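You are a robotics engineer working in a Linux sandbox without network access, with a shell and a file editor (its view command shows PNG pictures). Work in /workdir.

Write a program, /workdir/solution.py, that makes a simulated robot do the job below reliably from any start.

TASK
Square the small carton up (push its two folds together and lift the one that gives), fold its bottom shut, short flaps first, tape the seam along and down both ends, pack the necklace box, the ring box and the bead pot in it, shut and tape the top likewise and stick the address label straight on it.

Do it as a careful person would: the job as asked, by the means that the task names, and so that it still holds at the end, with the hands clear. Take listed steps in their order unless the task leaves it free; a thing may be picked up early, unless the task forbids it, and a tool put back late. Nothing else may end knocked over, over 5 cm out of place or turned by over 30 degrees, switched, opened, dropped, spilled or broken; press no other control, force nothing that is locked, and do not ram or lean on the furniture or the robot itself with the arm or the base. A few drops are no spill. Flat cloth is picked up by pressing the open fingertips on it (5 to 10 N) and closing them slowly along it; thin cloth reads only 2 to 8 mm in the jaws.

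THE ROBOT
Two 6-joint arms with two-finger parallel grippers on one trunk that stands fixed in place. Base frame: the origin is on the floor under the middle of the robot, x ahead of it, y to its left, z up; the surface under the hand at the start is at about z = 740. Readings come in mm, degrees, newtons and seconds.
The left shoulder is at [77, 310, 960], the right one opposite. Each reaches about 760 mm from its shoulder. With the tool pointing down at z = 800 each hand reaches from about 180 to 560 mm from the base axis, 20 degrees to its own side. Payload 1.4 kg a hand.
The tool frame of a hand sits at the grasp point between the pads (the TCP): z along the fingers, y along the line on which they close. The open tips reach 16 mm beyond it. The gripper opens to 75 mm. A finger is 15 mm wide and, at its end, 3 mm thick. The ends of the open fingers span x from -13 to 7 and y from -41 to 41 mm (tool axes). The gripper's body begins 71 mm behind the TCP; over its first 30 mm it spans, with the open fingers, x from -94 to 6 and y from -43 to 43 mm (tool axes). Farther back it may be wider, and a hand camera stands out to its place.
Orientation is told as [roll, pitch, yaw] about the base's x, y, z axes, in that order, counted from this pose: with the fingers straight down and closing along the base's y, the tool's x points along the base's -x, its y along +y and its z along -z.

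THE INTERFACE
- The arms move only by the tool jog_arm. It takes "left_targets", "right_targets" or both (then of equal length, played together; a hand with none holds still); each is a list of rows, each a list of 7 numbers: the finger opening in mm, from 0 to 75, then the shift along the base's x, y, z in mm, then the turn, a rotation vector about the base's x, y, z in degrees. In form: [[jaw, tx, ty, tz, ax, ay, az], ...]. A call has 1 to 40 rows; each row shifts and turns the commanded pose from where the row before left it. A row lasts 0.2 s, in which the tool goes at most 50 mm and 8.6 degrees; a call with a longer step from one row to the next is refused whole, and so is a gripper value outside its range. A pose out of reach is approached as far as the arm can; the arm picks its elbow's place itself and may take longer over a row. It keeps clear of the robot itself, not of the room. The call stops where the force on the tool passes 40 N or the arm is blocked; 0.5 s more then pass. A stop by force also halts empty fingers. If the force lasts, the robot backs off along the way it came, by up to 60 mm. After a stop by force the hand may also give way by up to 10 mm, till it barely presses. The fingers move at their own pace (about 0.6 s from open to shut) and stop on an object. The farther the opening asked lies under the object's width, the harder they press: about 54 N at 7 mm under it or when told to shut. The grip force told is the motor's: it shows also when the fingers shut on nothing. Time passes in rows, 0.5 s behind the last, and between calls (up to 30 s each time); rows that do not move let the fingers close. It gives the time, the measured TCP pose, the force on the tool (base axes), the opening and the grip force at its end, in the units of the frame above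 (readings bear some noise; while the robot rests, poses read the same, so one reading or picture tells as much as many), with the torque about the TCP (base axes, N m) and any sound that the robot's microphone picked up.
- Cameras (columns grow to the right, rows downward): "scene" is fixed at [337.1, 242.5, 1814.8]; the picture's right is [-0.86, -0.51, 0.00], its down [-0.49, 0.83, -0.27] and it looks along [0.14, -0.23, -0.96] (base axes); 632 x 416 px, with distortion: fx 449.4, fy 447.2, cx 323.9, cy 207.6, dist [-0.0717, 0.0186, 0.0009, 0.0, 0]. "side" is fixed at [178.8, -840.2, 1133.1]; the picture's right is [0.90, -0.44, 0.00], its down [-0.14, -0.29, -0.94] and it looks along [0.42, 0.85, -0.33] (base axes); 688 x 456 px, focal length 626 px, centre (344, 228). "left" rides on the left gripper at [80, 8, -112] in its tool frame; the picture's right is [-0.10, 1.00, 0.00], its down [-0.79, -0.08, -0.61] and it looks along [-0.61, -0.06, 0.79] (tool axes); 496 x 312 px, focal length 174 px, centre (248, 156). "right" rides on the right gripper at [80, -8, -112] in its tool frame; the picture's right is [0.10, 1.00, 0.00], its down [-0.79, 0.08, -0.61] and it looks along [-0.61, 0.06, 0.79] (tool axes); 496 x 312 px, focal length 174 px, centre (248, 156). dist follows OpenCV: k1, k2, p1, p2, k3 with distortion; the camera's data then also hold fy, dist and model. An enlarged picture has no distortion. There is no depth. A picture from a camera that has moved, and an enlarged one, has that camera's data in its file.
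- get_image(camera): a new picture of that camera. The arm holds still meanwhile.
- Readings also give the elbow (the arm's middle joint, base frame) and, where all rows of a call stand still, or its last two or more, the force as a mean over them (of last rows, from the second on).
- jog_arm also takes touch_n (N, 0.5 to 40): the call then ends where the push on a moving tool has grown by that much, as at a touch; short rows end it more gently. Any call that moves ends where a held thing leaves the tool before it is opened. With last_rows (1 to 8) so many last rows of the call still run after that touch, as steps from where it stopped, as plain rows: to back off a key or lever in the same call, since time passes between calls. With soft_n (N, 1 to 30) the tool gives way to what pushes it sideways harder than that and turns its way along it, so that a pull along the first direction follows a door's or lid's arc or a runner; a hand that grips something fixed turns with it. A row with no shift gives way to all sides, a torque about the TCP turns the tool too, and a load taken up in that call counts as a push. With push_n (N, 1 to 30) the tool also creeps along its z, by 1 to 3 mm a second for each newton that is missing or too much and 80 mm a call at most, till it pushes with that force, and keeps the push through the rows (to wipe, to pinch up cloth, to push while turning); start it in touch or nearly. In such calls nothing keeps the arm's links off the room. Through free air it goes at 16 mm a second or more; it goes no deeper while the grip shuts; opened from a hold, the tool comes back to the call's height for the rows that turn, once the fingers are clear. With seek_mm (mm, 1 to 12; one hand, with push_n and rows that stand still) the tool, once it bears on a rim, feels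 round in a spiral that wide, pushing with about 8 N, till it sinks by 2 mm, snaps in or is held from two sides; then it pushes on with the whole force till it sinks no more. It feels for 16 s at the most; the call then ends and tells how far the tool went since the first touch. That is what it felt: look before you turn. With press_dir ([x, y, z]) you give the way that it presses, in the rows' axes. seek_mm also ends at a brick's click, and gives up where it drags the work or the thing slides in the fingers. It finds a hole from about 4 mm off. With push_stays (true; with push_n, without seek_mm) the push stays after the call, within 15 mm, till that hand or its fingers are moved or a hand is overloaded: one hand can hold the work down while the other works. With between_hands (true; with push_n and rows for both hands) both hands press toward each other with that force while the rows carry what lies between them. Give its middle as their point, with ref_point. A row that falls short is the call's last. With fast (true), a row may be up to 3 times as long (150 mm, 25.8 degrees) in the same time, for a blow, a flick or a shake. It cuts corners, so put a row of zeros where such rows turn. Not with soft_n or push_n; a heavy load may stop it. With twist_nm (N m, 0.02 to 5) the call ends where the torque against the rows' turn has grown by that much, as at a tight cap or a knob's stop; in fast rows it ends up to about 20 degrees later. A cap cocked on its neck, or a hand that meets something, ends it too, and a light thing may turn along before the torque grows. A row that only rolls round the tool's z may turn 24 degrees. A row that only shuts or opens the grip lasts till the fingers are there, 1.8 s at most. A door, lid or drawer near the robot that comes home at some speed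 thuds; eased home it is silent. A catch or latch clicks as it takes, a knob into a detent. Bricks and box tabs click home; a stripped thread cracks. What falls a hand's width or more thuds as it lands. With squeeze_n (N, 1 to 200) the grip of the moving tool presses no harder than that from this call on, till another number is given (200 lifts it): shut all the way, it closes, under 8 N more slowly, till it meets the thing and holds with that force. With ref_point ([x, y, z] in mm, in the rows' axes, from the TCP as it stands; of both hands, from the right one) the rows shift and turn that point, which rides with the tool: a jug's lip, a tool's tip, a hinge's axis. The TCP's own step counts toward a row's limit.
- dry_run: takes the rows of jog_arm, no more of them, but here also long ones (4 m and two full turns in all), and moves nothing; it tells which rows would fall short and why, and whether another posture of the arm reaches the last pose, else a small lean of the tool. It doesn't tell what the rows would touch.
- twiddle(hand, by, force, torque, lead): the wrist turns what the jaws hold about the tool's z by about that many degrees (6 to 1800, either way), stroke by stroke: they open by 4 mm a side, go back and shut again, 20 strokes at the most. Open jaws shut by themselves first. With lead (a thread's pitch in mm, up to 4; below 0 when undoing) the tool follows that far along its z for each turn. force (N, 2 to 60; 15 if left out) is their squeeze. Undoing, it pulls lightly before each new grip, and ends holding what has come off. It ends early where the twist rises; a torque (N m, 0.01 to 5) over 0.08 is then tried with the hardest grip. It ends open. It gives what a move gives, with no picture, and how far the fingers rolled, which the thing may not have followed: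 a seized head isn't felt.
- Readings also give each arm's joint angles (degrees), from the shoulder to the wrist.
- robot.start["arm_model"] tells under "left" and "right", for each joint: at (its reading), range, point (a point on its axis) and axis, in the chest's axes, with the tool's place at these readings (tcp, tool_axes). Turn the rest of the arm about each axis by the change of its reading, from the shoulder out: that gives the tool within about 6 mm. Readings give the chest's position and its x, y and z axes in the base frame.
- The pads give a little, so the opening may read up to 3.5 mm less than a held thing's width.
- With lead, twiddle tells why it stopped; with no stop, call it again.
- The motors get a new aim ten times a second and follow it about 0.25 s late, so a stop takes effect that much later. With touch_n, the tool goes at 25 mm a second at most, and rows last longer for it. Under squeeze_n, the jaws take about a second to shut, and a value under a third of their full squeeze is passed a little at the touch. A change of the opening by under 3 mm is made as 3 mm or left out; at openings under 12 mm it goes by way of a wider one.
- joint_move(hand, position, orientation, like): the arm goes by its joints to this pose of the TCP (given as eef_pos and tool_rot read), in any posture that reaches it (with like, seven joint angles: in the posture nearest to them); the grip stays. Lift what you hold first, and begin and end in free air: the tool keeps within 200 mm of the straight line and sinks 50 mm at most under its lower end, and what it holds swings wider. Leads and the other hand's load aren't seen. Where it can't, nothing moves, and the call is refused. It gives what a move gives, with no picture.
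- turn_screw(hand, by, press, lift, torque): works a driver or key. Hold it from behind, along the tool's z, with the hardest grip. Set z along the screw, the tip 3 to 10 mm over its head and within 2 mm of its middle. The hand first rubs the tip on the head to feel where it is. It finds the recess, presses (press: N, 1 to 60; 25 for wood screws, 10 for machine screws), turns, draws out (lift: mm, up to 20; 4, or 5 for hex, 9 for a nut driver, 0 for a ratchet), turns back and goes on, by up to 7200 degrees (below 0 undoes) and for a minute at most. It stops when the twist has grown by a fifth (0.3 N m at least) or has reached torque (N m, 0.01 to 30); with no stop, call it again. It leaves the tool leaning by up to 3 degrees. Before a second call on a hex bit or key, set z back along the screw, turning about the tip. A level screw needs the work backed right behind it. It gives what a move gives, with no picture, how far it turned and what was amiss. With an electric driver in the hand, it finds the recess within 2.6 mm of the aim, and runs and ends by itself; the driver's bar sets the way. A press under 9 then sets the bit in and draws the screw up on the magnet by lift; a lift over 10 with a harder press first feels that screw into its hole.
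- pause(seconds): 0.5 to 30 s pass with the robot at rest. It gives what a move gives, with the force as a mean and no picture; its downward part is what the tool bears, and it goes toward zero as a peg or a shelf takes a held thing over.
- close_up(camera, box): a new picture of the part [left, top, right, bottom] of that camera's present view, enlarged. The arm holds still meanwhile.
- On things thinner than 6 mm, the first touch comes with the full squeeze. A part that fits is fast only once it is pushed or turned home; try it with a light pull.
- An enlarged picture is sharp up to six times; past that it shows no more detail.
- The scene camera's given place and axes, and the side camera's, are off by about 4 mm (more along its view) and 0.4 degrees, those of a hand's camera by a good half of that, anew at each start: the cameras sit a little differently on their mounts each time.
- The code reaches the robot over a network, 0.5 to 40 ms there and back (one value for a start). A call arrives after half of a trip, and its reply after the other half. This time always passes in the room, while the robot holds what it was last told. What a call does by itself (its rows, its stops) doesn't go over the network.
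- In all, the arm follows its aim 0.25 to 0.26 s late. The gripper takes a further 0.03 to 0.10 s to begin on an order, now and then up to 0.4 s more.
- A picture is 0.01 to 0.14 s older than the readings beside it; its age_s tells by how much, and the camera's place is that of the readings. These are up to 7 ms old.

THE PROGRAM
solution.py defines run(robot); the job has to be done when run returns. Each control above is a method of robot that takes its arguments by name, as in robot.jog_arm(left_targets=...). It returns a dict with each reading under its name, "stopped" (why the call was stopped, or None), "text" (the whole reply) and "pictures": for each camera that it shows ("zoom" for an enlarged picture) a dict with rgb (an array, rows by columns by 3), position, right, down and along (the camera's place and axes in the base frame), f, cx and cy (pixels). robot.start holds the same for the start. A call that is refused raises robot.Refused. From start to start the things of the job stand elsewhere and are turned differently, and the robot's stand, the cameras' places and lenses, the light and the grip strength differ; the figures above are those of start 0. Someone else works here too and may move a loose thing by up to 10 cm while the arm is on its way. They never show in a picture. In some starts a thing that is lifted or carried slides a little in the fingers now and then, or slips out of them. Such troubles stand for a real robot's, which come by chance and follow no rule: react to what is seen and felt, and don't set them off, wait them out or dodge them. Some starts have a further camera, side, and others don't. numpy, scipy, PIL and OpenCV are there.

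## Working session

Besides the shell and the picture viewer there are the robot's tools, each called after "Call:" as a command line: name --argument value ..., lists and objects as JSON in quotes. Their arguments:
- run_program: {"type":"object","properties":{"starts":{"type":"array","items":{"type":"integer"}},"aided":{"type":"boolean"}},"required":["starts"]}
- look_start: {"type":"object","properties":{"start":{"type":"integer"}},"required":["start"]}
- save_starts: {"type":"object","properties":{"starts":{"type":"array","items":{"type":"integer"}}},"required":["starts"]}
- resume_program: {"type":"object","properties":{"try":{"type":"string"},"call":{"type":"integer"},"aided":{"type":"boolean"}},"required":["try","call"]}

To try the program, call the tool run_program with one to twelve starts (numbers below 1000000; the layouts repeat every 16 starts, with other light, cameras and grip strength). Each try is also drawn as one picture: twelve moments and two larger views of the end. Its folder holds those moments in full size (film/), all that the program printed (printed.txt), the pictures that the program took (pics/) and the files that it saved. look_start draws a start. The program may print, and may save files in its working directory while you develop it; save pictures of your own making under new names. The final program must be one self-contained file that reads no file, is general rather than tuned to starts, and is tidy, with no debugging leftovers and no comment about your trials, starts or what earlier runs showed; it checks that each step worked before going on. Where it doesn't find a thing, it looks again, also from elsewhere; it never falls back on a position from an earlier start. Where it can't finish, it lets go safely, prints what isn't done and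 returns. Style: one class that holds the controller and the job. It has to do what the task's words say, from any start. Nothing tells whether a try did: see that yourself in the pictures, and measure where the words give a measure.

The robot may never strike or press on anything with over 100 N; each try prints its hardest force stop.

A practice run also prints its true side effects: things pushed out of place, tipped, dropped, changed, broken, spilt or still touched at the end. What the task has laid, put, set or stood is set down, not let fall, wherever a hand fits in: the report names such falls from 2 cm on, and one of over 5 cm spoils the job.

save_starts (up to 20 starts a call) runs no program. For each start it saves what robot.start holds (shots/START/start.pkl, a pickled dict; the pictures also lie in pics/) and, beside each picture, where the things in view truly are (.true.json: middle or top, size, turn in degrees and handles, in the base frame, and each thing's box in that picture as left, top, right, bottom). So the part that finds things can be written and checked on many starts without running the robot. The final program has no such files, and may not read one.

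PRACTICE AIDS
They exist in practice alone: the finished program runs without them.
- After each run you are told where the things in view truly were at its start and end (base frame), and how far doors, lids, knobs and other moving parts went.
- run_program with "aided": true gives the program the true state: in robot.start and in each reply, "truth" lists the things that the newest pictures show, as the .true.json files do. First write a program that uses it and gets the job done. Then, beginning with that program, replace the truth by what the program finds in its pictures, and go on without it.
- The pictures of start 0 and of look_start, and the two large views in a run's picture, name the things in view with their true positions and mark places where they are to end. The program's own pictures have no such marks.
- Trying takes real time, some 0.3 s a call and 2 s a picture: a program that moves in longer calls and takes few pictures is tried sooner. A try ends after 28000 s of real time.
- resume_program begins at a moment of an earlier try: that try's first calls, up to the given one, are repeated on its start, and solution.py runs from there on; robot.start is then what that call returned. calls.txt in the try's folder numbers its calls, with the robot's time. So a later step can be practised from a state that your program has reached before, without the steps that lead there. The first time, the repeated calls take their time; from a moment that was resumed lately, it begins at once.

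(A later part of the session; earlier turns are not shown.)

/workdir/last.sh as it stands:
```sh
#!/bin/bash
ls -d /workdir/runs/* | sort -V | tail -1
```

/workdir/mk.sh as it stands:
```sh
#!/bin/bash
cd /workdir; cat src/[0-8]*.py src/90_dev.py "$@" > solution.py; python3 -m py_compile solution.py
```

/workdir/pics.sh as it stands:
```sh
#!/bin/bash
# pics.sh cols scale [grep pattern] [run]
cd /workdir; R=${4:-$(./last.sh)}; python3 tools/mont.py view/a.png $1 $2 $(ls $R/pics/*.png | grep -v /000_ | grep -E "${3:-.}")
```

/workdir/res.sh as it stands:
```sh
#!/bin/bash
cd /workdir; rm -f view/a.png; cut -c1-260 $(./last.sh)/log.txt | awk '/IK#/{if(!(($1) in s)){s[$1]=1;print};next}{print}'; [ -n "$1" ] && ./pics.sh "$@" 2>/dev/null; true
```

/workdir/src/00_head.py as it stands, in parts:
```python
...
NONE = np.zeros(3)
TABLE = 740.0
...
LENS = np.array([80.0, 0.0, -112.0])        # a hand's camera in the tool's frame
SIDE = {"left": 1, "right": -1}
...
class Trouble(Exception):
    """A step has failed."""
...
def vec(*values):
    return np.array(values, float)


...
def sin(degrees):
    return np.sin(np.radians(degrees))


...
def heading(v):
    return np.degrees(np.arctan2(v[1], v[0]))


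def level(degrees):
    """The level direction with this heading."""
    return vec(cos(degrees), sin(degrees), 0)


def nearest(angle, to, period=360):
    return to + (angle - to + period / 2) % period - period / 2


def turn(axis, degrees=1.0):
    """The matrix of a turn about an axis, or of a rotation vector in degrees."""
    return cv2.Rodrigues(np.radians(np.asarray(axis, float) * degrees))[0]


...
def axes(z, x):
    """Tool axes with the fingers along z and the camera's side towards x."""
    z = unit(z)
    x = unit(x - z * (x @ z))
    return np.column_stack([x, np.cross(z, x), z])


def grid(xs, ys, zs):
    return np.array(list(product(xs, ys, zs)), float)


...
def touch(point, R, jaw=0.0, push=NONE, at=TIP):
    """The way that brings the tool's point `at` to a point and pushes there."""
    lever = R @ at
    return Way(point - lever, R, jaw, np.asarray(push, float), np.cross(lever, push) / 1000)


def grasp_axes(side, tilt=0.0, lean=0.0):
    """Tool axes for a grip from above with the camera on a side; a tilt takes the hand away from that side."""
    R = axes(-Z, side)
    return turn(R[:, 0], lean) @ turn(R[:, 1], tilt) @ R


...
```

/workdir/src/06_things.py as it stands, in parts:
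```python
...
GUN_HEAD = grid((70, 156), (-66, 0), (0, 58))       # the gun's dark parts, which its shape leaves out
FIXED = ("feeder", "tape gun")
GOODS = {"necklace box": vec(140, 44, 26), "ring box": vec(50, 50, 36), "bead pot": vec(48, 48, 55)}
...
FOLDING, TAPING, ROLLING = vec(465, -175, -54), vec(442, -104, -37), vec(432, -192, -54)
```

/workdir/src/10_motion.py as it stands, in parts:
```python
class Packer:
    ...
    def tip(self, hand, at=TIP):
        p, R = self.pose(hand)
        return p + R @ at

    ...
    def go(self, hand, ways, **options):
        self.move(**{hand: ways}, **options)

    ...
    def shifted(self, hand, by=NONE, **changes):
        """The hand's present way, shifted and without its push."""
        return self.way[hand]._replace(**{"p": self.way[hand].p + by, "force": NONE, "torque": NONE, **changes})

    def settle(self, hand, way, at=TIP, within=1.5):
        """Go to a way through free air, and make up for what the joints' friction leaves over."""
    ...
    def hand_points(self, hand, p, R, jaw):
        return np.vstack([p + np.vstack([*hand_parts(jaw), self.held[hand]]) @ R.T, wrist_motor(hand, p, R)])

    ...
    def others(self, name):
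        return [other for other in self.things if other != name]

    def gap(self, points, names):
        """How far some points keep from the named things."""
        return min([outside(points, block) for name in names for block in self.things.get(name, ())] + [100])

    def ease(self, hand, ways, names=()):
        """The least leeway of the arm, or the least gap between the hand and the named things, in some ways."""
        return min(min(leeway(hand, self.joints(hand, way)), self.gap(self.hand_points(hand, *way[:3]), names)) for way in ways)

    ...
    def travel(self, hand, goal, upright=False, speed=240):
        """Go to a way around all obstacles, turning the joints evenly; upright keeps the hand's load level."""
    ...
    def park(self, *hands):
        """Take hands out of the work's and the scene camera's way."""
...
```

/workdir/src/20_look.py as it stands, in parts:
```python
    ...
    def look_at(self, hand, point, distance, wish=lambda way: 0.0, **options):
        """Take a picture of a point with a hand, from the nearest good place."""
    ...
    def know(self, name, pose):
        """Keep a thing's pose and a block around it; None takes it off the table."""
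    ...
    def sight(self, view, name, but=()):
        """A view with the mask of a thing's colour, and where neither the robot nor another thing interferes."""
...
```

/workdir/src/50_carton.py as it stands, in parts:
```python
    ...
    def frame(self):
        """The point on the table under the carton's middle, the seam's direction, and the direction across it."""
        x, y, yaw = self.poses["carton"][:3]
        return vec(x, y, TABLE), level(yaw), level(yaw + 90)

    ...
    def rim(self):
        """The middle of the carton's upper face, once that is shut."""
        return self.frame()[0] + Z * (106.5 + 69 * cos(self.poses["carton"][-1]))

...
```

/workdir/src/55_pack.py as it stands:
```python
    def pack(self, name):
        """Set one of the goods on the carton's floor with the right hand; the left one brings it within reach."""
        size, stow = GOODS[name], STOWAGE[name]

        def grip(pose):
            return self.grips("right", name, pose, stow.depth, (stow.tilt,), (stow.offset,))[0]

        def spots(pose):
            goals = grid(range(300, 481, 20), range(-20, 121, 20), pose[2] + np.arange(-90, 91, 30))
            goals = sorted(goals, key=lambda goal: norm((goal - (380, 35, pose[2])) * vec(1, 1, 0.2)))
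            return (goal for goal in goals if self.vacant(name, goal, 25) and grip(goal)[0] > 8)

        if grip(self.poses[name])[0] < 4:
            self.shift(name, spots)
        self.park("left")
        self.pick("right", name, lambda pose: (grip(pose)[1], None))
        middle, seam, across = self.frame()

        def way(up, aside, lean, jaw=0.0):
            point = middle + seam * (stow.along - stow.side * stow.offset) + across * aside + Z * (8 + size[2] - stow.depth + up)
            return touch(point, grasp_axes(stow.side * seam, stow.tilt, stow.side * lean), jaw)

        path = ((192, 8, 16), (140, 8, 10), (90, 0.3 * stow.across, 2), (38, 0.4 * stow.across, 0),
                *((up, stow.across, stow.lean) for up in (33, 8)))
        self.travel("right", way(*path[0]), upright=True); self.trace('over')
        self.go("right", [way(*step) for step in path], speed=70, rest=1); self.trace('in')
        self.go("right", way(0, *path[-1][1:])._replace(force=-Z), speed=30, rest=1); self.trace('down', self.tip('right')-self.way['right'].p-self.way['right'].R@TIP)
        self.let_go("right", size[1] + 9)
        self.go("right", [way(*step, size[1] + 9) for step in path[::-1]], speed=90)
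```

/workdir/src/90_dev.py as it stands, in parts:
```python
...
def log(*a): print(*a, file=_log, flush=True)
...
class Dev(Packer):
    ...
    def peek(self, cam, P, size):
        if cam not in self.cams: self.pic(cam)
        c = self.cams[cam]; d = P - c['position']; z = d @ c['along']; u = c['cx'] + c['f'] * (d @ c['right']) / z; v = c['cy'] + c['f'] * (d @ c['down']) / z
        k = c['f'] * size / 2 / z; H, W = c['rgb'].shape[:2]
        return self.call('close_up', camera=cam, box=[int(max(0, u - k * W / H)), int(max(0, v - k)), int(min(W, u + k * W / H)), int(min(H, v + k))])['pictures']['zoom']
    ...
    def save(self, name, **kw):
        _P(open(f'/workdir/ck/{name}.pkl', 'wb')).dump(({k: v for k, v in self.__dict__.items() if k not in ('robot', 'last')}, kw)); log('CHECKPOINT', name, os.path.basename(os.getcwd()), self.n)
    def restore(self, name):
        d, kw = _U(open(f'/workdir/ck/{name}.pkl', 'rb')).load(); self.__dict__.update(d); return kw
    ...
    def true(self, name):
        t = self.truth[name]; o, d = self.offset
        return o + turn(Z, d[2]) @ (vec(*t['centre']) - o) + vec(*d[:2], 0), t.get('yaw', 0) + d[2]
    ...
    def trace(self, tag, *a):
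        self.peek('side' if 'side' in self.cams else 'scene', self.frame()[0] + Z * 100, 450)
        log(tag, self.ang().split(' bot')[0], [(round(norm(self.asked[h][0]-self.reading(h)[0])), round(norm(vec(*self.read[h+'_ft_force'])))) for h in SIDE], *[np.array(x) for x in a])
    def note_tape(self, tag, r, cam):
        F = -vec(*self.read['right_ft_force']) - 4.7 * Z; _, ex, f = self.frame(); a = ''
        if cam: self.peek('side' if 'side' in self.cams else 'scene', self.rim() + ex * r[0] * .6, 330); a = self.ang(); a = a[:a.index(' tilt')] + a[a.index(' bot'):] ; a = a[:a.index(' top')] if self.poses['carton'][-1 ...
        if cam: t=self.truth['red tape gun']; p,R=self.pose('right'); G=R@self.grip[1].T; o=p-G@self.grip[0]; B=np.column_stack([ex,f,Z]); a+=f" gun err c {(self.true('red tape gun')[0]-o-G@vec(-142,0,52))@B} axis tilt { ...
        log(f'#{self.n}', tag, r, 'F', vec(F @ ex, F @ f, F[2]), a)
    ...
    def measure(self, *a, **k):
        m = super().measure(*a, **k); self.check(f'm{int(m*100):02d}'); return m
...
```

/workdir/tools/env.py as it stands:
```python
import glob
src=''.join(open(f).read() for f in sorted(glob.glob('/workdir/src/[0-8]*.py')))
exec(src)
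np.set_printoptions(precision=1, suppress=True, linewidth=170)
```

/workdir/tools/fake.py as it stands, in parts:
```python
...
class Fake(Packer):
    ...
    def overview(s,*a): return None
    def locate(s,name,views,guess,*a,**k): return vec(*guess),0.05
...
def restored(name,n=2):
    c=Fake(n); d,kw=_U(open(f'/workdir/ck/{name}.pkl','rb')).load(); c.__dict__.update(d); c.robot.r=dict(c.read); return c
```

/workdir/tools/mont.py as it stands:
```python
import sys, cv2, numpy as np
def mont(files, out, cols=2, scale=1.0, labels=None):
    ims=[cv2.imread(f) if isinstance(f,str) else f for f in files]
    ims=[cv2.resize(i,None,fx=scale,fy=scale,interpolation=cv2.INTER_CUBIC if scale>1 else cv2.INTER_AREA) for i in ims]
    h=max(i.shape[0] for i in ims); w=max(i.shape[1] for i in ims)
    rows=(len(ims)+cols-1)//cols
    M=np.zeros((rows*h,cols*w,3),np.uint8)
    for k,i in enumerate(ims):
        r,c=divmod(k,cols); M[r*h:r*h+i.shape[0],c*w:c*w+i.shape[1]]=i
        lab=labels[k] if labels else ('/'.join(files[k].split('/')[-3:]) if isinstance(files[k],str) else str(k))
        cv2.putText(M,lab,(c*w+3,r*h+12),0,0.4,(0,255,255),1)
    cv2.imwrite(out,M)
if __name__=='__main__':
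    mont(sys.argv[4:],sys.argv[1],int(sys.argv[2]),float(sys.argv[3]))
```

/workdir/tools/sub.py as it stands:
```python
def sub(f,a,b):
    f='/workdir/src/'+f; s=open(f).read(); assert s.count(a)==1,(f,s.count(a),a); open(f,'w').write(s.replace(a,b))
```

View /workdir/view/a.png

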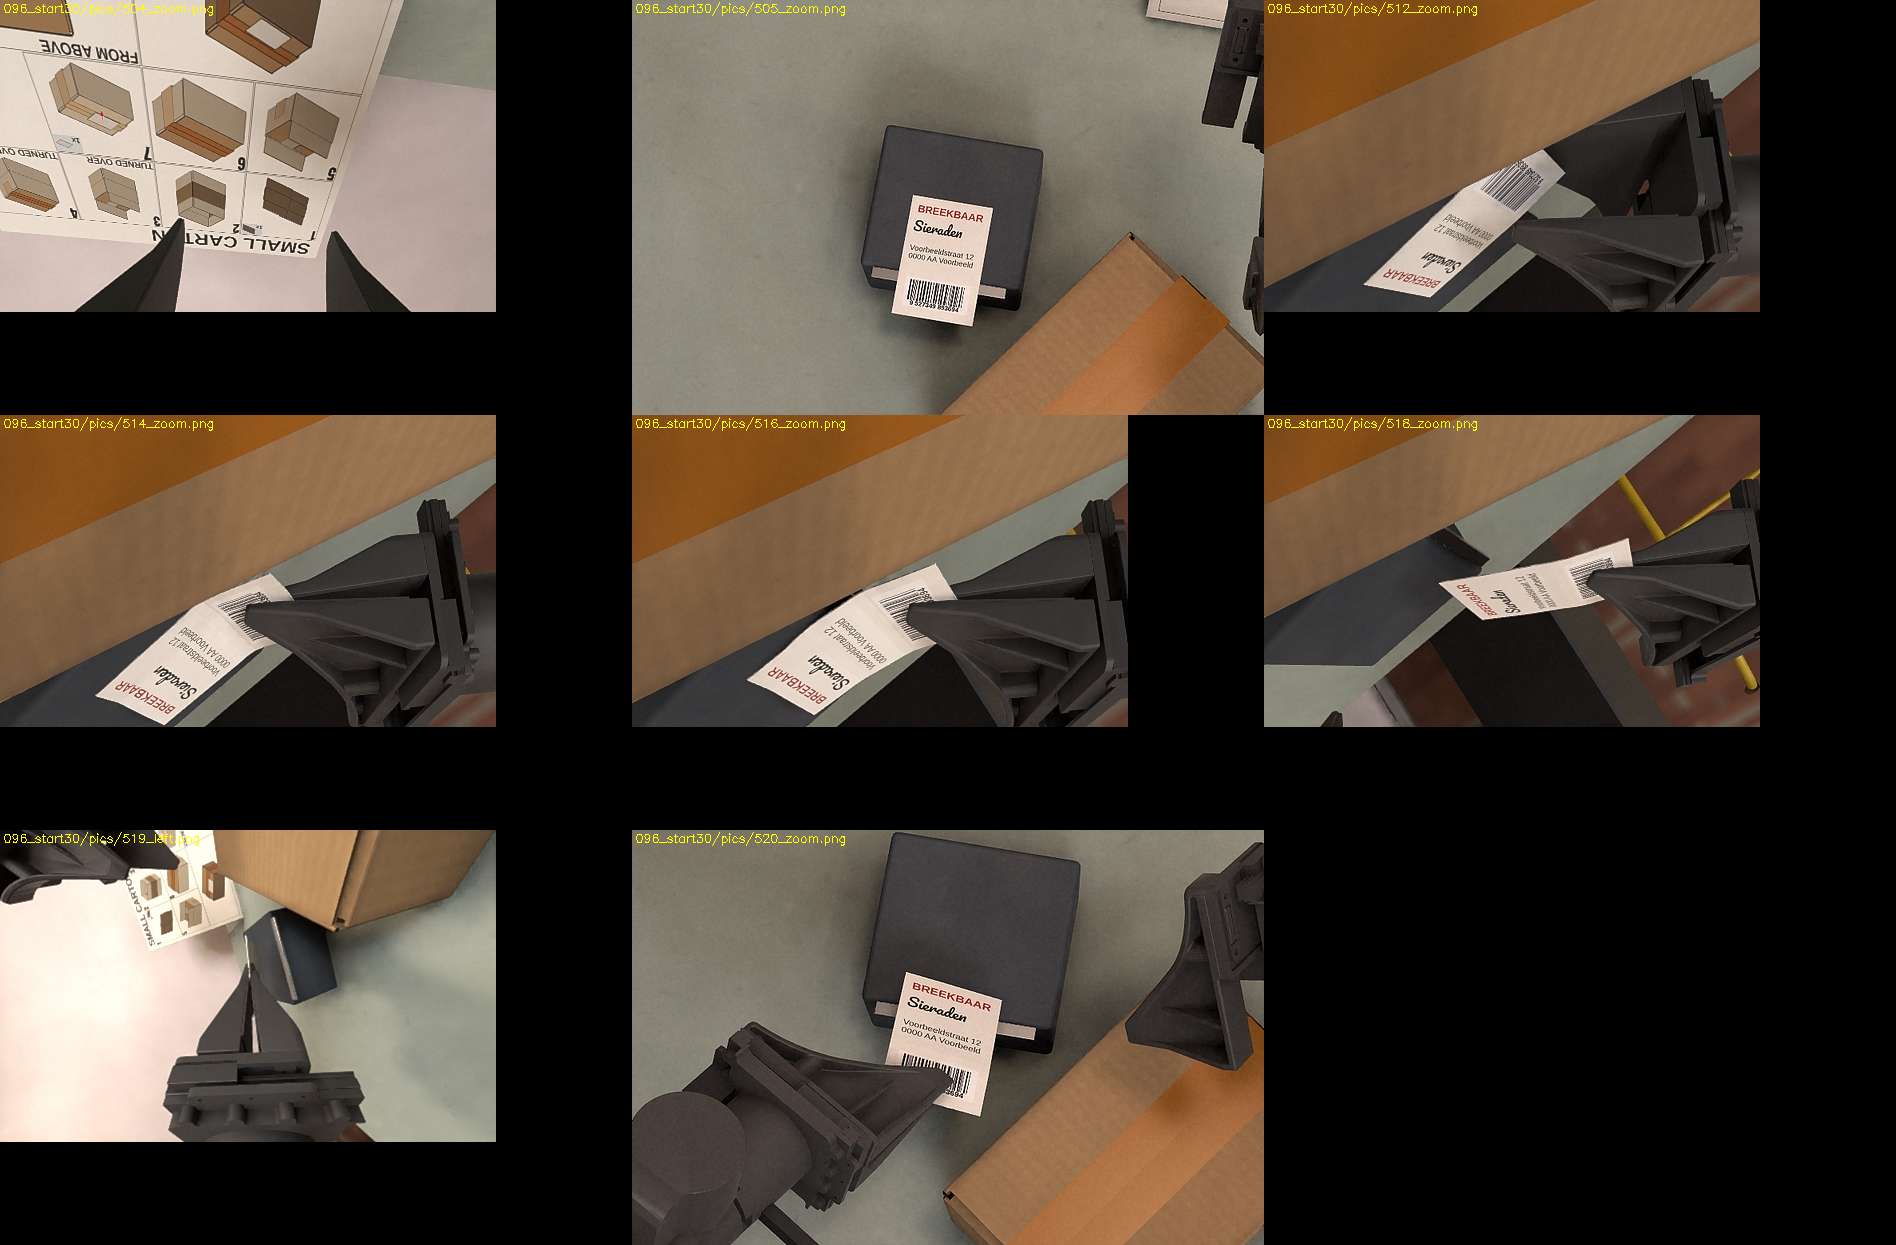

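```bash
cd /workdir && cat > src/70_label.py <<'EOF'

    # ---------------------------------------------------------------- the label
    # It is pinched by its overhanging end; a pinch is how far the hand swings off its length, and the camera's side.

    @staticmethod
    def label_way(point, yaw, pinch, pitch, jaw=0.0):
        """The way that holds the label at a point, heading for yaw and sloping down along its length."""
        swing, side = pinch
        return touch(point, turn(level(yaw + 90), pitch) @ axes(level(yaw + swing), side * level(yaw + swing + 90)), jaw)

    def find_label(self):
        """Measure the label on its feeder; it heads away from its overhanging end."""
        feeder = self.poses["feeder"]
        pose, misfit = self.locate("label", [self.overview(vec(*feeder[:2], LABEL_HEIGHT), 330)], feeder, 130, but=("feeder",))
        if misfit > 0.3:
            raise Trouble("the label isn't seen on its feeder")
        yaw = nearest(pose[2], heading(feeder - pose), 180)
        return vec(*pose[:2], LABEL_HEIGHT), yaw

    def label_plan(self, middle, yaw):
        """The ways that pinch the label, its pinch and how much room these and the sticking on leave."""
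        def ways(pinch, pitch):
            forward = level(yaw + pinch[0])
            R = turn(np.cross(Z, forward), pitch) @ self.label_way(NONE, yaw, pinch, 0).R
            point = middle - level(yaw) * 30 - level(yaw + 90) * 10 * sin(pinch[0])
            return [touch(point + offset, R, jaw) for offset, jaw in
                    ((Z * 25 - forward * 45, 36), (-forward * 34, 36), (NONE, 36), (Z * 15 - level(yaw) * 8, 0), (Z * 70 - level(yaw) * 20, 0))]

        def room(pinch, pitch):
            lying = [self.label_way(self.label_spot(pinch) + Z * up, self.poses["carton"][2], pinch, 25) for up in (5, 60)]
            return min(self.ease("left", ways(pinch, pitch), self.others("feeder")), self.ease("left", lying, FIXED))

        options = [((swing, side), pitch) for swing, side, pitch in product(range(-70, 31, 10), (1, -1), (10, 20, 30, 40))
                   if swing * side < 0 or abs(swing) <= 30]
        pinch, pitch = max(options, key=lambda option: min(room(*option), 8) - 0.03 * abs(option[0][0] + 15) - 0.06 * option[1])
        return ways(pinch, pitch), pinch, room(pinch, pitch)

    def label_spot(self, pinch, along=-30.0):
        """A point on the middle line of the label's place, which is on the long flap that the hand comes over."""
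        return self.rim() + level(self.poses["carton"][2]) * along + self.frame()[2] * (35 if pinch[0] <= 0 else -35)
EOF
python3 - <<'EOF'
exec(open('/workdir/tools/sub.py').read())
sub('06_things.py','FIXED = (','LABEL_HEIGHT = TABLE + 75\nFIXED = (')
EOF
cat > dev/q4.py <<'EOF'
exec(open('/workdir/tools/fake.py').read())
for n in range(16):
    c=Fake(n); x,y,yaw=c.label
    for g in (*GOODS,'flat carton'): c.know(g,None)
    res=[]
    for st in (TAPING,FOLDING,ROLLING):
      c.know('carton',(*st,0,0,90,90,90,90,90))
      w,p,r=c.label_plan(vec(x,y,815),yaw+90); res.append(f'{p} pitch {np.degrees(np.arcsin(-w[0].R[2,2])):.0f} room {r:.1f}')
    print(n,vec(x,y,yaw+90),' | '.join(res))
EOF
time python3 dev/q4.py | grep -v missing
```

```text
0 [554.  98.  21.] (-30, -1) pitch 20 room 8.0 | (-20, 1) pitch 10 room 10.6 | (-20, 1) pitch 10 room 10.6
1 [680. -91.  32.] (0, 1) pitch 30 room -6.0 | (-30, -1) pitch 40 room -3.8 | (-30, -1) pitch 30 room 1.2
2 [660. 131. -30.] (-20, 1) pitch 10 room 16.7 | (-20, 1) pitch 10 room 16.7 | (-20, 1) pitch 10 room 16.7
3 [629.  96. -22.] (-20, -1) pitch 10 room 19.5 | (-20, -1) pitch 10 room 19.5 | (-20, -1) pitch 10 room 19.5
4 [617.  81.  12.] (-30, 1) pitch 20 room 22.6 | (-20, 1) pitch 10 room 12.8 | (-20, 1) pitch 10 room 12.8
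5 [458. 208. -13.] (-20, -1) pitch 20 room 8.6 | (-20, -1) pitch 20 room 8.6 | (-20, -1) pitch 20 room 8.6
6 [535. 241.   2.] (-20, -1) pitch 20 room 7.8 | (-20, -1) pitch 20 room 7.8 | (-20, -1) pitch 20 room 7.8
7 [604. 238. -32.] (-20, -1) pitch 10 room 17.6 | (-20, -1) pitch 10 room 17.6 | (-20, -1) pitch 10 room 17.6
8 [588.  80.   0.] (-20, 1) pitch 20 room 15.4 | (0, 1) pitch 10 room 15.1 | (0, 1) pitch 10 room 15.1
9 [583.  46. -21.] (-20, -1) pitch 10 room 9.2 | (-20, -1) pitch 10 room 9.2 | (-20, -1) pitch 10 room 9.2
10 [588.  80.   0.] (-20, 1) pitch 20 room 15.4 | (0, 1) pitch 10 room 15.1 | (0, 1) pitch 10 room 15.1
11 [556.  36. -37.] (-20, -1) pitch 10 room 19.5 | (-20, -1) pitch 10 room 19.5 | (-20, -1) pitch 10 room 19.5
12 [570. 131.   9.] (-20, 1) pitch 20 room 17.2 | (0, 1) pitch 10 room 14.9 | (0, 1) pitch 10 room 14.9
13 [622.  99.  12.] (-20, 1) pitch 10 room 11.1 | (-20, 1) pitch 10 room 11.1 | (-20, 1) pitch 10 room 11.1
14 [538.  30.   0.] (-20, -1) pitch 20 room 10.5 | (-10, 1) pitch 10 room 8.5 | (-10, 1) pitch 10 room 8.5
15 [586. 186.  11.] (0, 1) pitch 10 room 10.0 | (0, 1) pitch 10 room 10.0 | (0, 1) pitch 10 room 10.0
real	0m14.654s
user	0m14.621s
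sys	0m0.088s
```

```bash
cd /workdir && cat > dev/q5.py <<'EOF'
exec(open('/workdir/tools/fake.py').read())
c=Fake(1); x,y,yaw=c.label; yaw+=90; middle=vec(x,y,815)
def ways(pinch, pitch):
    forward = level(yaw + pinch[0])
    R = turn(np.cross(Z, forward), pitch) @ c.label_way(NONE, yaw, pinch, 0).R
    point = middle - level(yaw) * 30 - level(yaw + 90) * 10 * sin(pinch[0])
    return [touch(point + offset, R, jaw) for offset, jaw in
            ((Z * 25 - forward * 45, 36), (-forward * 34, 36), (NONE, 36), (Z * 15 - level(yaw) * 8, 0), (Z * 70 - level(yaw) * 20, 0))]
for g in (*GOODS,'flat carton'): c.know(g,None)
for st in (None,TAPING,FOLDING,ROLLING,(400,-130,-37),(400,-180,-37),(380,-60,-37)):
  c.know('carton',None if st is None else (*st,0,0,90,90,90,90,90)); print(st)
  for pitch in (10,20,30,40):
    print('  ',pitch,[round(max(c.ease('left',ways((sw,s),pitch),['carton']) for s in (1,-1))) for sw in range(-80,-19,10)])
  if st is not None: print('   lying',[[round(c.ease('left',[c.label_way(c.label_spot((sw,s))+Z*u,st[2],(sw,s),25) for u in (5,60)])) for sw in range(-80,-19,10)] for s in (1,-1)])
EOF
python3 dev/q5.py | grep -v missing
```

```text
None
   10 [24, 24, 24, 24, 22, 17, 11]
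   20 [23, 23, 23, 21, 16, 8, -2]
   30 [20, 19, 19, 19, 11, 1, -6]
   40 [12, 10, 11, 12, 7, -4, -6]
[ 442. -104.  -37.]
   10 [-13, -28, -28, -28, -28, -40, -36]
   20 [-8, -8, -8, -8, -28, -29, -29]
   30 [12, 12, 12, -2, -15, -22, -16]
   40 [-6, 7, 11, 7, -6, -12, -15]
   lying [[-36, -6, 15, 22, 26, 28, 31], [-35, 7, 16, 26, 36, 34, 31]]
[ 465. -175.  -54.]
   10 [6, -10, -28, -28, -28, -28, -33]
   20 [12, -8, -8, -8, -8, -15, -27]
   30 [12, 12, 12, 12, 3, -7, -11]
   40 [9, 7, 11, 12, 7, -4, -6]
   lying [[-64, -44, -27, 0, 12, 17, 21], [-59, -29, -6, -1, 18, 26, 32]]
[ 432. -192.  -54.]
   10 [24, 21, -1, -20, -24, -24, -26]
   20 [23, 21, 1, -5, -8, -8, -8]
   30 [20, 19, 17, 12, 11, 1, -7]
   40 [12, 10, 11, 12, 7, -4, -6]
   lying [[-61, -59, -12, 8, 16, 21, 24], [-56, -16, -6, 13, 24, 30, 35]]
(400, -130, -37)
   10 [18, 4, -17, -28, -24, -26, -27]
   20 [17, 9, -8, -8, -8, -8, -16]
   30 [12, 17, 12, 12, 11, -3, -7]
   40 [12, 7, 11, 12, 7, -4, -6]
   lying [[-36, 12, 23, 27, 30, 29, 21], [2, 10, 20, 30, 32, 30, 28]]
(400, -180, -37)
   10 [24, 24, 21, -3, -24, -24, -21]
   20 [23, 23, 23, 1, -8, -7, -2]
   30 [20, 19, 19, 14, 11, 1, -7]
   40 [12, 10, 11, 12, 7, -4, -6]
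   lying [[5, 17, 29, 31, 32, 30, 21], [4, 14, 24, 30, 29, 27, 25]]
(380, -60, -37)
   10 [-8, -24, -24, -16, -26, -22, -24]
   20 [-4, -8, -5, -4, -7, -6, -7]
   30 [12, 12, 12, 3, 4, -6, -6]
   40 [-5, 7, 11, 12, 7, -4, -6]
   lying [[-26, -20, 11, 20, 25, 23, 15], [-38, 6, 14, 24, 35, 31, 26]]
```

```bash
cd /workdir && python3 - <<'EOF'
exec(open('/workdir/tools/sub.py').read())
sub('70_label.py','''            return min(self.ease("left", ways(pinch, pitch), self.others("feeder")), self.ease("left", lying, FIXED))

        options = [((swing, side), pitch) for swing, side, pitch in product(range(-70, 31, 10), (1, -1), (10, 20, 30, 40))
                   if swing * side < 0 or abs(swing) <= 30]
        pinch, pitch = max(options, key=lambda option: min(room(*option), 8) - 0.03 * abs(option[0][0] + 15) - 0.06 * option[1])
''','''            return min(self.ease("left", ways(pinch, pitch), self.others("feeder")), self.ease("left", lying, FIXED),
                       self.gap(self.hand_points("left", *ways(pinch, pitch)[2][:3]), ["feeder"]) + 5)

        options = product(product(range(-70, 31, 10), (1, -1)), (20, 30, 40))
        pinch, pitch = max(options, key=lambda option: min(room(*option), 8) - 0.03 * abs(option[0][0] + 10) - 0.06 * option[1])
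''')
sub('70_label.py','level(yaw) * 30 - level(yaw + 90) * 10 * sin(pinch[0])','level(yaw) * 31 - level(yaw + 90) * 10 * sin(pinch[0])')
EOF
time python3 dev/q4.py | grep -v missing
```

```text
0 [554.  98.  21.] (-30, -1) pitch 20 room 8.5 | (-10, 1) pitch 20 room 18.8 | (-10, 1) pitch 20 room 18.8
1 [680. -91.  32.] (-60, -1) pitch 40 room 7.1 | (-40, -1) pitch 40 room 7.0 | (-40, -1) pitch 30 room 10.7
2 [660. 131. -30.] (-10, 1) pitch 20 room 15.5 | (-10, 1) pitch 20 room 15.5 | (-10, 1) pitch 20 room 15.5
3 [629.  96. -22.] (-10, 1) pitch 20 room 18.8 | (-10, 1) pitch 20 room 18.8 | (-10, 1) pitch 20 room 18.8
4 [617.  81.  12.] (-30, 1) pitch 20 room 15.8 | (-10, 1) pitch 20 room 18.8 | (-10, 1) pitch 20 room 18.8
5 [458. 208. -13.] (-20, -1) pitch 20 room 8.3 | (-20, -1) pitch 20 room 8.3 | (-20, -1) pitch 20 room 8.3
6 [535. 241.   2.] (-30, -1) pitch 20 room 15.3 | (-30, -1) pitch 20 room 15.3 | (-30, -1) pitch 20 room 15.3
7 [604. 238. -32.] (-10, -1) pitch 20 room 18.7 | (-10, -1) pitch 20 room 18.7 | (-10, -1) pitch 20 room 18.7
8 [588.  80.   0.] (-20, 1) pitch 20 room 15.1 | (-10, 1) pitch 20 room 18.8 | (-10, 1) pitch 20 room 18.8
9 [583.  46. -21.] (-10, 1) pitch 20 room 14.0 | (-10, 1) pitch 20 room 18.8 | (-10, 1) pitch 20 room 18.8
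10 [588.  80.   0.] (-20, 1) pitch 20 room 15.1 | (-10, 1) pitch 20 room 18.8 | (-10, 1) pitch 20 room 18.8
11 [556.  36. -37.] (-10, 1) pitch 20 room 18.4 | (-10, 1) pitch 20 room 18.4 | (-10, 1) pitch 20 room 18.4
12 [570. 131.   9.] (-10, 1) pitch 20 room 16.9 | (-10, 1) pitch 20 room 18.8 | (-10, 1) pitch 20 room 18.8
13 [622.  99.  12.] (-20, 1) pitch 20 room 11.5 | (-10, 1) pitch 20 room 18.8 | (-10, 1) pitch 20 room 18.8
14 [538.  30.   0.] (-20, -1) pitch 20 room 11.3 | (-10, 1) pitch 20 room 16.3 | (-10, 1) pitch 20 room 14.5
15 [586. 186.  11.] (-10, 1) pitch 20 room 18.8 | (-10, 1) pitch 20 room 18.8 | (-10, 1) pitch 20 room 18.8
real	0m13.750s
user	0m13.837s
sys	0m0.089s
```

```bash
cd /workdir && cat >> src/70_label.py <<'EOF'

    def take_label(self):
        """Pinch the label and peel it off its feeder; gives the pinch."""
        ways, pinch, room = self.label_plan(*self.find_label())
        self.travel("left", ways[0])
        miss = self.settle("left", ways[1])
        ways = [way._replace(p=way.p + miss) for way in ways[2:]]
        self.go("left", ways[0], speed=50, rest=1)
        self.go("left", ways[0]._replace(jaw=0), rest=4)
        self.go("left", ways[1:], speed=35, rest=1)
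        flat = self.label_way(NONE, 0, pinch, 0)
        self.held["left"] = (grid((-15, 30, 78), (-32, 32), (-10, 0)) - flat.p) @ flat.R
        return pinch

    def stick_label(self, pinch):
        """Lay the label on the carton, along its seam, and press it on with the right hand."""
        _, seam, across = self.frame()
        yaw = self.poses["carton"][2]
        hanging = turn(Y, 31)

        def shape(pose):            # the label, seen from the fingertips on
            return [vec(*pose[:2], self.tip("left")[2]) + grid((0, 76), (-30, 30), (0,)) @ hanging.T @ turn(Z, pose[2]).T]

        def ways(along, up, jaw=0.0):
            return self.label_way(self.label_spot(pinch, along) - miss + Z * up, yaw - askew, pinch, 25, jaw)

        def press(along, up=0.0, force=0.0):
            return touch(self.label_spot(pinch, along) + Z * up, grasp_axes(-seam, 25), 30, -Z * force)

        miss, askew = NONE, 0.0
        self.travel("left", ways(-20, 75))
        view = self.overview(self.label_spot(pinch, 0) + Z * 50, 330); self.trace('hover', self.truth['address label'])
        pose, _, misfit = fit([self.sight(view, "label", ("feeder", "carton"))], shape, (*self.tip("left")[:2], yaw), (8, 8, 5))
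        if misfit > 0.3:
            raise Trouble("the label isn't in the hand")
        miss, askew = (vec(*pose[:2], 0) - self.tip("left")) * vec(1, 1, 0), pose[2] - yaw; self.trace('fit', miss, askew, misfit)
        miss = miss - self.settle("left", ways(-20, 55))
        self.go("left", [ways(-20, 40), ways(-25, 25), ways(-30, 6)], speed=30, rest=1); self.trace('laid', self.truth['address label'])
        self.travel("right", press(32, 50))
        for along in (32, 17, 2):
            self.go("right", press(along, 8), speed=80)
            self.go("right", [press(along, 0, 7)] * 3 + [press(along, 8)] * (along > 2), speed=50, rest=1)
        self.trace('pressed', self.truth['address label'])
        self.go("left", ways(-30, 12, 12), speed=30, rest=2, squeeze_n=200); self.trace('open', self.truth['address label'])
        self.held["left"] = np.zeros((0, 3))
        self.go("left", [ways(-55, 14, 12), ways(-90, 40, 12)], speed=25); self.trace('away', self.truth['address label'])
        self.park("left")
        for along in (-12, -26, -39):
            self.go("right", [self.shifted("right", Z * 16), press(along, 16), press(along, 4)], speed=80)
            self.go("right", press(along, 0, 7), speed=50, rest=3)
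        self.go("right", press(along, 60)); self.trace('done', self.truth['address label'])
        self.park("right")
EOF
python3 - <<'EOF'
exec(open('/workdir/tools/sub.py').read())
sub('70_label.py','''            self.go("right", press(along, 8), speed=80)
            self.go("right", [press(along, 0, 7)] * 3 + [press(along, 8)] * (along > 2), speed=50, rest=1)
''','''            self.go("right", [self.shifted("right", Z * 10), press(along, 10), press(along, 4)], speed=80)
            self.go("right", press(along, 0, 7), speed=50, rest=3)
''')
s=open('/workdir/src/70_label.py').read().replace(", self.truth['address label'])",")").replace("self.trace(","self.trace_label(")
open('/workdir/src/70_label.py','w').write(s)
sub('90_dev.py','    def note_tape(','''    def trace_label(self, tag, *a):
        self.peek('side' if 'side' in self.cams else 'scene', self.rim(), 200); self.peek('scene', self.rim(), 240)
        t = self.truth['address label']; p, yaw = self.true('address label'); o, ex, f = self.frame()
        log(f'#{self.n}', tag, (p - self.rim()) @ np.column_stack([ex, f, Z]), round(nearest(yaw + 90 - self.poses['carton'][2], 0, 180), 1), t['tilt'], t['foot_top_z'], self.n - t['n'], [vec(*self.read[h + '_ft_force']) for h in SIDE], *a)
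    def note_tape(''')
EOF
cat > dev/e47.py <<'EOF'
def main(c,n):
    c.restore('shut'+n)
    p=c.take_label(); log(p); c.save('label'+n,p=p); c.stick_label(p); c.measure(1,1)
    P=vec(877,-300,873); c.look_at('right',P,260,wish=lambda way: 3*(way.p+way.R@LENS)[0]+2*abs((way.p+way.R@LENS)[1]+300),heights=(5,15,25)); c.peek('right',P,300); c.park('right')
EOF
cat > dev/q6.py <<'EOF'
exec(open('/workdir/tools/fake.py').read())
c=restored('shut30',14); Fake.trace_label=lambda *a:0; Fake.find_label=lambda s:(vec(533,23,815),0.); Fake.sight=lambda *a:0
fit=lambda s,sh,g,sp:(vec(*g),0,0)
p=c.take_label(); c.stick_label(p); print(p,c.least)
EOF
python3 dev/q6.py && ./mk.sh dev/e47.py
```

```text
   IK right [ 449.4 -348.6  975.4] [-13.5  41.4  51.4  88.9  78.8  28.8] -0.9
   IK right [ 462.9 -304.2  962.2] [-8.  48.1 43.9 92.8 77.2 33. ] -4.8
   IK right [ 469.3 -257.7  947.4] [-2.4 54.7 36.4 96.6 75.7 37.2] -8.6
   IK right [ 468.2 -210.3  931. ] [  3.2  61.3  28.9 100.5  74.2  41.4] -12.5
   IK right [ 459.4 -163.3  913.5] [  8.8  68.   21.4 104.4  72.7  45.6] -16.4
   IK right [ 498.6 -103.8  911. ] [ 14.4  74.6  14.  108.3  71.2  49.8] -20.3
   IK right [ 498.6 -103.8  921. ] [ 14.4  73.7  14.  109.3  71.2  49.8] -21.3
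   IK right [ 498.6 -103.8  871. ] [ 14.4  78.5  14.  104.4  71.2  49.8] -16.4
   IK right [ 498.6 -103.8  865. ] [ 14.4  79.1  14.  103.8  71.2  49.8] -15.8
   IK right [ 498.6 -103.8  861. ] [ 14.4  79.5  14.  103.4  71.2  49.8] -15.4
   IK right [ 498.6 -103.8  871. ] [ 14.4  78.5  14.  104.4  71.2  49.8] -16.4
   IK right [486.5 -94.9 871. ] [ 15.6  78.3  14.  104.2  70.8  51.1] -16.2
   IK right [486.5 -94.9 865. ] [ 15.6  78.9  14.  103.6  70.8  51.1] -15.6
   IK right [486.5 -94.9 861. ] [ 15.6  79.3  14.  103.2  70.8  51.1] -15.2
   IK right [486.5 -94.9 871. ] [ 15.6  78.3  14.  104.2  70.8  51.1] -16.2
   IK right [474.4 -86.  871. ] [ 16.9  78.1  14.  104.   70.5  52.4] -16.0
   IK right [474.4 -86.  865. ] [ 16.9  78.7  14.  103.4  70.5  52.4] -15.4
   IK right [474.4 -86.  861. ] [ 16.9  79.1  14.  103.   70.5  52.4] -15.0
   IK right [474.4 -86.  877. ] [ 16.9  77.5  14.  104.6  70.5  52.4] -16.6
   IK right [463.1 -77.7 877. ] [ 18.1  77.2  14.  104.4  70.2  53.6] -16.4
   IK right [463.1 -77.7 865. ] [ 18.1  78.5  14.  103.2  70.2  53.6] -15.2
   IK right [463.1 -77.7 861. ] [ 18.1  78.9  14.  102.7  70.2  53.6] -14.7
   IK right [463.1 -77.7 877. ] [ 18.1  77.2  14.  104.4  70.2  53.6] -16.4
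   IK right [451.9 -69.4 877. ] [ 19.4  77.   14.  104.2  69.8  54.9] -16.2
   IK right [451.9 -69.4 865. ] [ 19.4  78.3  14.  102.9  69.8  54.9] -14.9
   IK right [451.9 -69.4 861. ] [ 19.4  78.7  14.  102.5  69.8  54.9] -14.5
   IK right [451.9 -69.4 877. ] [ 19.4  77.   14.  104.2  69.8  54.9] -16.2
   IK right [441.4 -61.7 877. ] [ 20.6  76.8  14.  103.9  69.5  56.2] -15.9
   IK right [441.4 -61.7 865. ] [ 20.6  78.1  14.  102.7  69.5  56.2] -14.7
   IK right [441.4 -61.7 861. ] [ 20.6  78.5  14.  102.2  69.5  56.2] -14.2
   IK right [441.4 -61.7 921. ] [ 20.6  72.2  14.  108.5  69.5  56.2] -20.5
   IK right [ 445.9 -116.1  931.7] [ 14.5  65.8  21.4 104.6  71.2  51.4] -16.6
   IK right [ 460.  -166.4  947.5] [  8.4  59.4  28.9 100.7  72.8  46.7] -12.7
   IK right [ 465.7 -217.9  961.9] [ 2.3 52.9 36.4 96.8 74.5 42. ] -8.8
   IK right [ 463.  -269.1  974.9] [-3.8 46.5 43.9 92.9 76.2 37.2] -4.9
   IK right [ 452.4 -318.6  986. ] [-9.9 40.1 51.4 89.  77.8 32.5] -1.0
(-20, -1) -21.252054463742738
```

Call:
resume_program --try "094_start30" --call 439 --aided true

```text
start 30: the program ran to its end; ended at 1097 s after 51 calls; force stops 0; side effects: none; picture: runs/097_start30/film.png
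truly, at the start (base frame, mm): small carton middle [424.0, -192.0, 742.0], turned -79.0 degrees; necklace box middle [420.0, 10.0, 753.0], turned -94.0 degrees; small carton inside top [380.0, -200.0, 813.0], turned -79.0 degrees; ring box middle [277.0, -38.0, 758.0], turned -146.0 degrees; bead pot middle [398.0, 134.0, 767.0], turned 72.0 degrees; address label middle [538.0, 30.0, 815.0], turned -90.0 degrees; small carton front bottom flap middle [339.0, -208.0, 742.0], turned to 0.0 degrees (shut 90.0, open 0.0); small carton left bottom flap middle [337.0, -178.0, 748.0], turned to 0.0 degrees (shut 90.0, open 0.0); small carton back bottom flap middle [365.0, -345.0, 751.0], turned to 0.0 degrees (shut 90.0, open 0.0); small carton right bottom flap middle [375.0, -374.0, 744.0], turned to -0.0 degrees (shut 90.0, open 0.0); small carton left wall middle [418.0, -162.0, 748.0], turned to 2.0 degrees (shut 90.0, open 0.0); small carton back wall middle [450.0, -329.0, 751.0], turned to 178.0 degrees (shut 90.0, open 0.0); small carton right wall middle [456.0, -359.0, 744.0], turned to 2.0 degrees (shut 90.0, open 0.0); small carton left top flap middle [499.0, -147.0, 748.0], turned to 0.0 degrees (shut 90.0, open 0.0); small carton front top flap middle [509.0, -176.0, 742.0], turned to 0.0 degrees (shut 90.0, open 0.0); small carton back top flap middle [535.0, -313.0, 751.0], turned to 0.0 degrees (shut 90.0, open 0.0)
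truly, at the end (base frame, mm): address label middle [466.0, -65.0, 845.0], turned -123.0 degrees; red tape gun middle [448.0, -607.0, 769.0], turned 20.0 degrees
truly, parts that move: small carton front bottom flap turns from 90 (shut) to 0 (open) degrees: 0 at the start, 0 to 0 on the way, 0 at the end; small carton left bottom flap turns from 90 (shut) to 0 (open) degrees: 0 at the start, 0 to 0 on the way, 0 at the end; small carton back bottom flap turns from 90 (shut) to 0 (open) degrees: 0 at the start, 0 to 90 on the way, 90 at the end; small carton right bottom flap turns from 90 (shut) to 0 (open) degrees: -0 at the start, -0 to -0 on the way, -0 at the end; small carton left wall turns from 90 (shut) to 0 (open) degrees: 2 at the start, 2 to 89.3 on the way, 89.2 at the end; small carton back wall turns from 90 (shut) to 0 (open) degrees: 178 at the start, 90.7 to 178 on the way, 90.8 at the end; small carton right wall turns from 90 (shut) to 0 (open) degrees: 2 at the start, 2 to 89.3 on the way, 89.2 at the end; small carton left top flap turns from 90 (shut) to 0 (open) degrees: 0 at the start, 0 to 90 on the way, 90 at the end
```

```bash
cd /workdir && ./res.sh; python3 tools/mont.py view/a.png 4 0.65 $(ls $(./last.sh)/pics/*zoom.png | tail -14)
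```

```text
(-20, -1)
CHECKPOINT label30 097_start30 447
#451 hover [ 6.9 35.2 60.5] -1.1 33 [884.0, 930.0] 0 [array([1. , 0.3, 0.4]), array([ 0.3,  0.1, -0.1])]
#453 fit [ 6.9 35.2 60.5] -1.1 33 [884.0, 930.0] 0 [array([1. , 0.3, 0.4]), array([ 0.3,  0.1, -0.1])] [ 2.7  1.5 -0. ] -1.2803515463559592 0.039095968
#459 laid [ 5.1 32.6  7.5] -0.1 9 [845.0, 864.0] 0 [array([ 0.5, -0.2,  1.3]), array([-0.3,  0.1, -1.3])]
   IK#460 right [ 449.4 -348.6  975.4] [-13.5  41.4  51.4  88.9  78.8  28.8] -0.9
   IK#461 right [ 498.6 -103.8  921. ] [ 14.4  73.7  14.  109.3  71.2  49.8] -21.3
   IK#462 right [ 498.6 -103.8  861. ] [ 14.4  79.5  14.  103.4  71.2  49.8] -15.4
   IK#463 right [ 498.6 -103.8  871. ] [ 14.4  78.5  14.  104.4  71.2  49.8] -16.4
   IK#464 right [486.5 -94.9 861. ] [ 15.6  79.3  14.  103.2  70.8  51.1] -15.2
   IK#465 right [486.5 -94.9 871. ] [ 15.6  78.3  14.  104.2  70.8  51.1] -16.2
   IK#466 right [474.4 -86.  861. ] [ 16.9  79.1  14.  103.   70.5  52.4] -15.0
#468 pressed [ 5.1 32.6  7.5] -0.1 11 [845.0, 864.0] 0 [array([ 0.6, -0.5,  0.1]), array([ 0.5, -2.1, 12.5])]
#471 open [ 4.5 33.4  4.5] -0.1 9 [844.0, 858.0] 0 [array([ 1. , -0.4, -0.7]), array([ 0.7, -2.3, 12.1])]
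#474 away [ 3.7 32.9  1.5] -0.1 8 [844.0, 852.0] 0 [array([ 0.9, -1.5, -1.9]), array([ 0.5, -2.7, 12.8])]
   IK#476 right [474.4 -86.  877. ] [ 16.9  77.5  14.  104.6  70.5  52.4] -16.6
   IK#477 right [463.1 -77.7 861. ] [ 18.1  78.9  14.  102.7  70.2  53.6] -14.7
   IK#478 right [463.1 -77.7 877. ] [ 18.1  77.2  14.  104.4  70.2  53.6] -16.4
   IK#479 right [451.9 -69.4 861. ] [ 19.4  78.7  14.  102.5  69.8  54.9] -14.5
   IK#480 right [451.9 -69.4 877. ] [ 19.4  77.   14.  104.2  69.8  54.9] -16.2
   IK#481 right [441.4 -61.7 861. ] [ 20.6  78.5  14.  102.2  69.5  56.2] -14.2
   IK#482 right [441.4 -61.7 921. ] [ 20.6  72.2  14.  108.5  69.5  56.2] -20.5
#484 done [-10.4  38.7  -1.5] 2.9 0 [844.0, 845.0] 0 [array([ 0.3, -0.5, -0.9]), array([-0.1,  0.6, -1.6])]
   IK#485 right [ 445.9 -116.1  931.7] [ 14.5  65.8  21.4 104.6  71.2  51.4] -16.6
#486 m19 seen [440.6 -96.9 -33.8   0.    0.7  90.   90.   90.   90.   90. ] | true [0. 0. 0.] 0 [0. 0. 0.] wall=89.2 bot(lrfb)=[89.7, 89.7, 90.0, 90.0] top=[90.0, 90.0, 90.3, 90.2]
```

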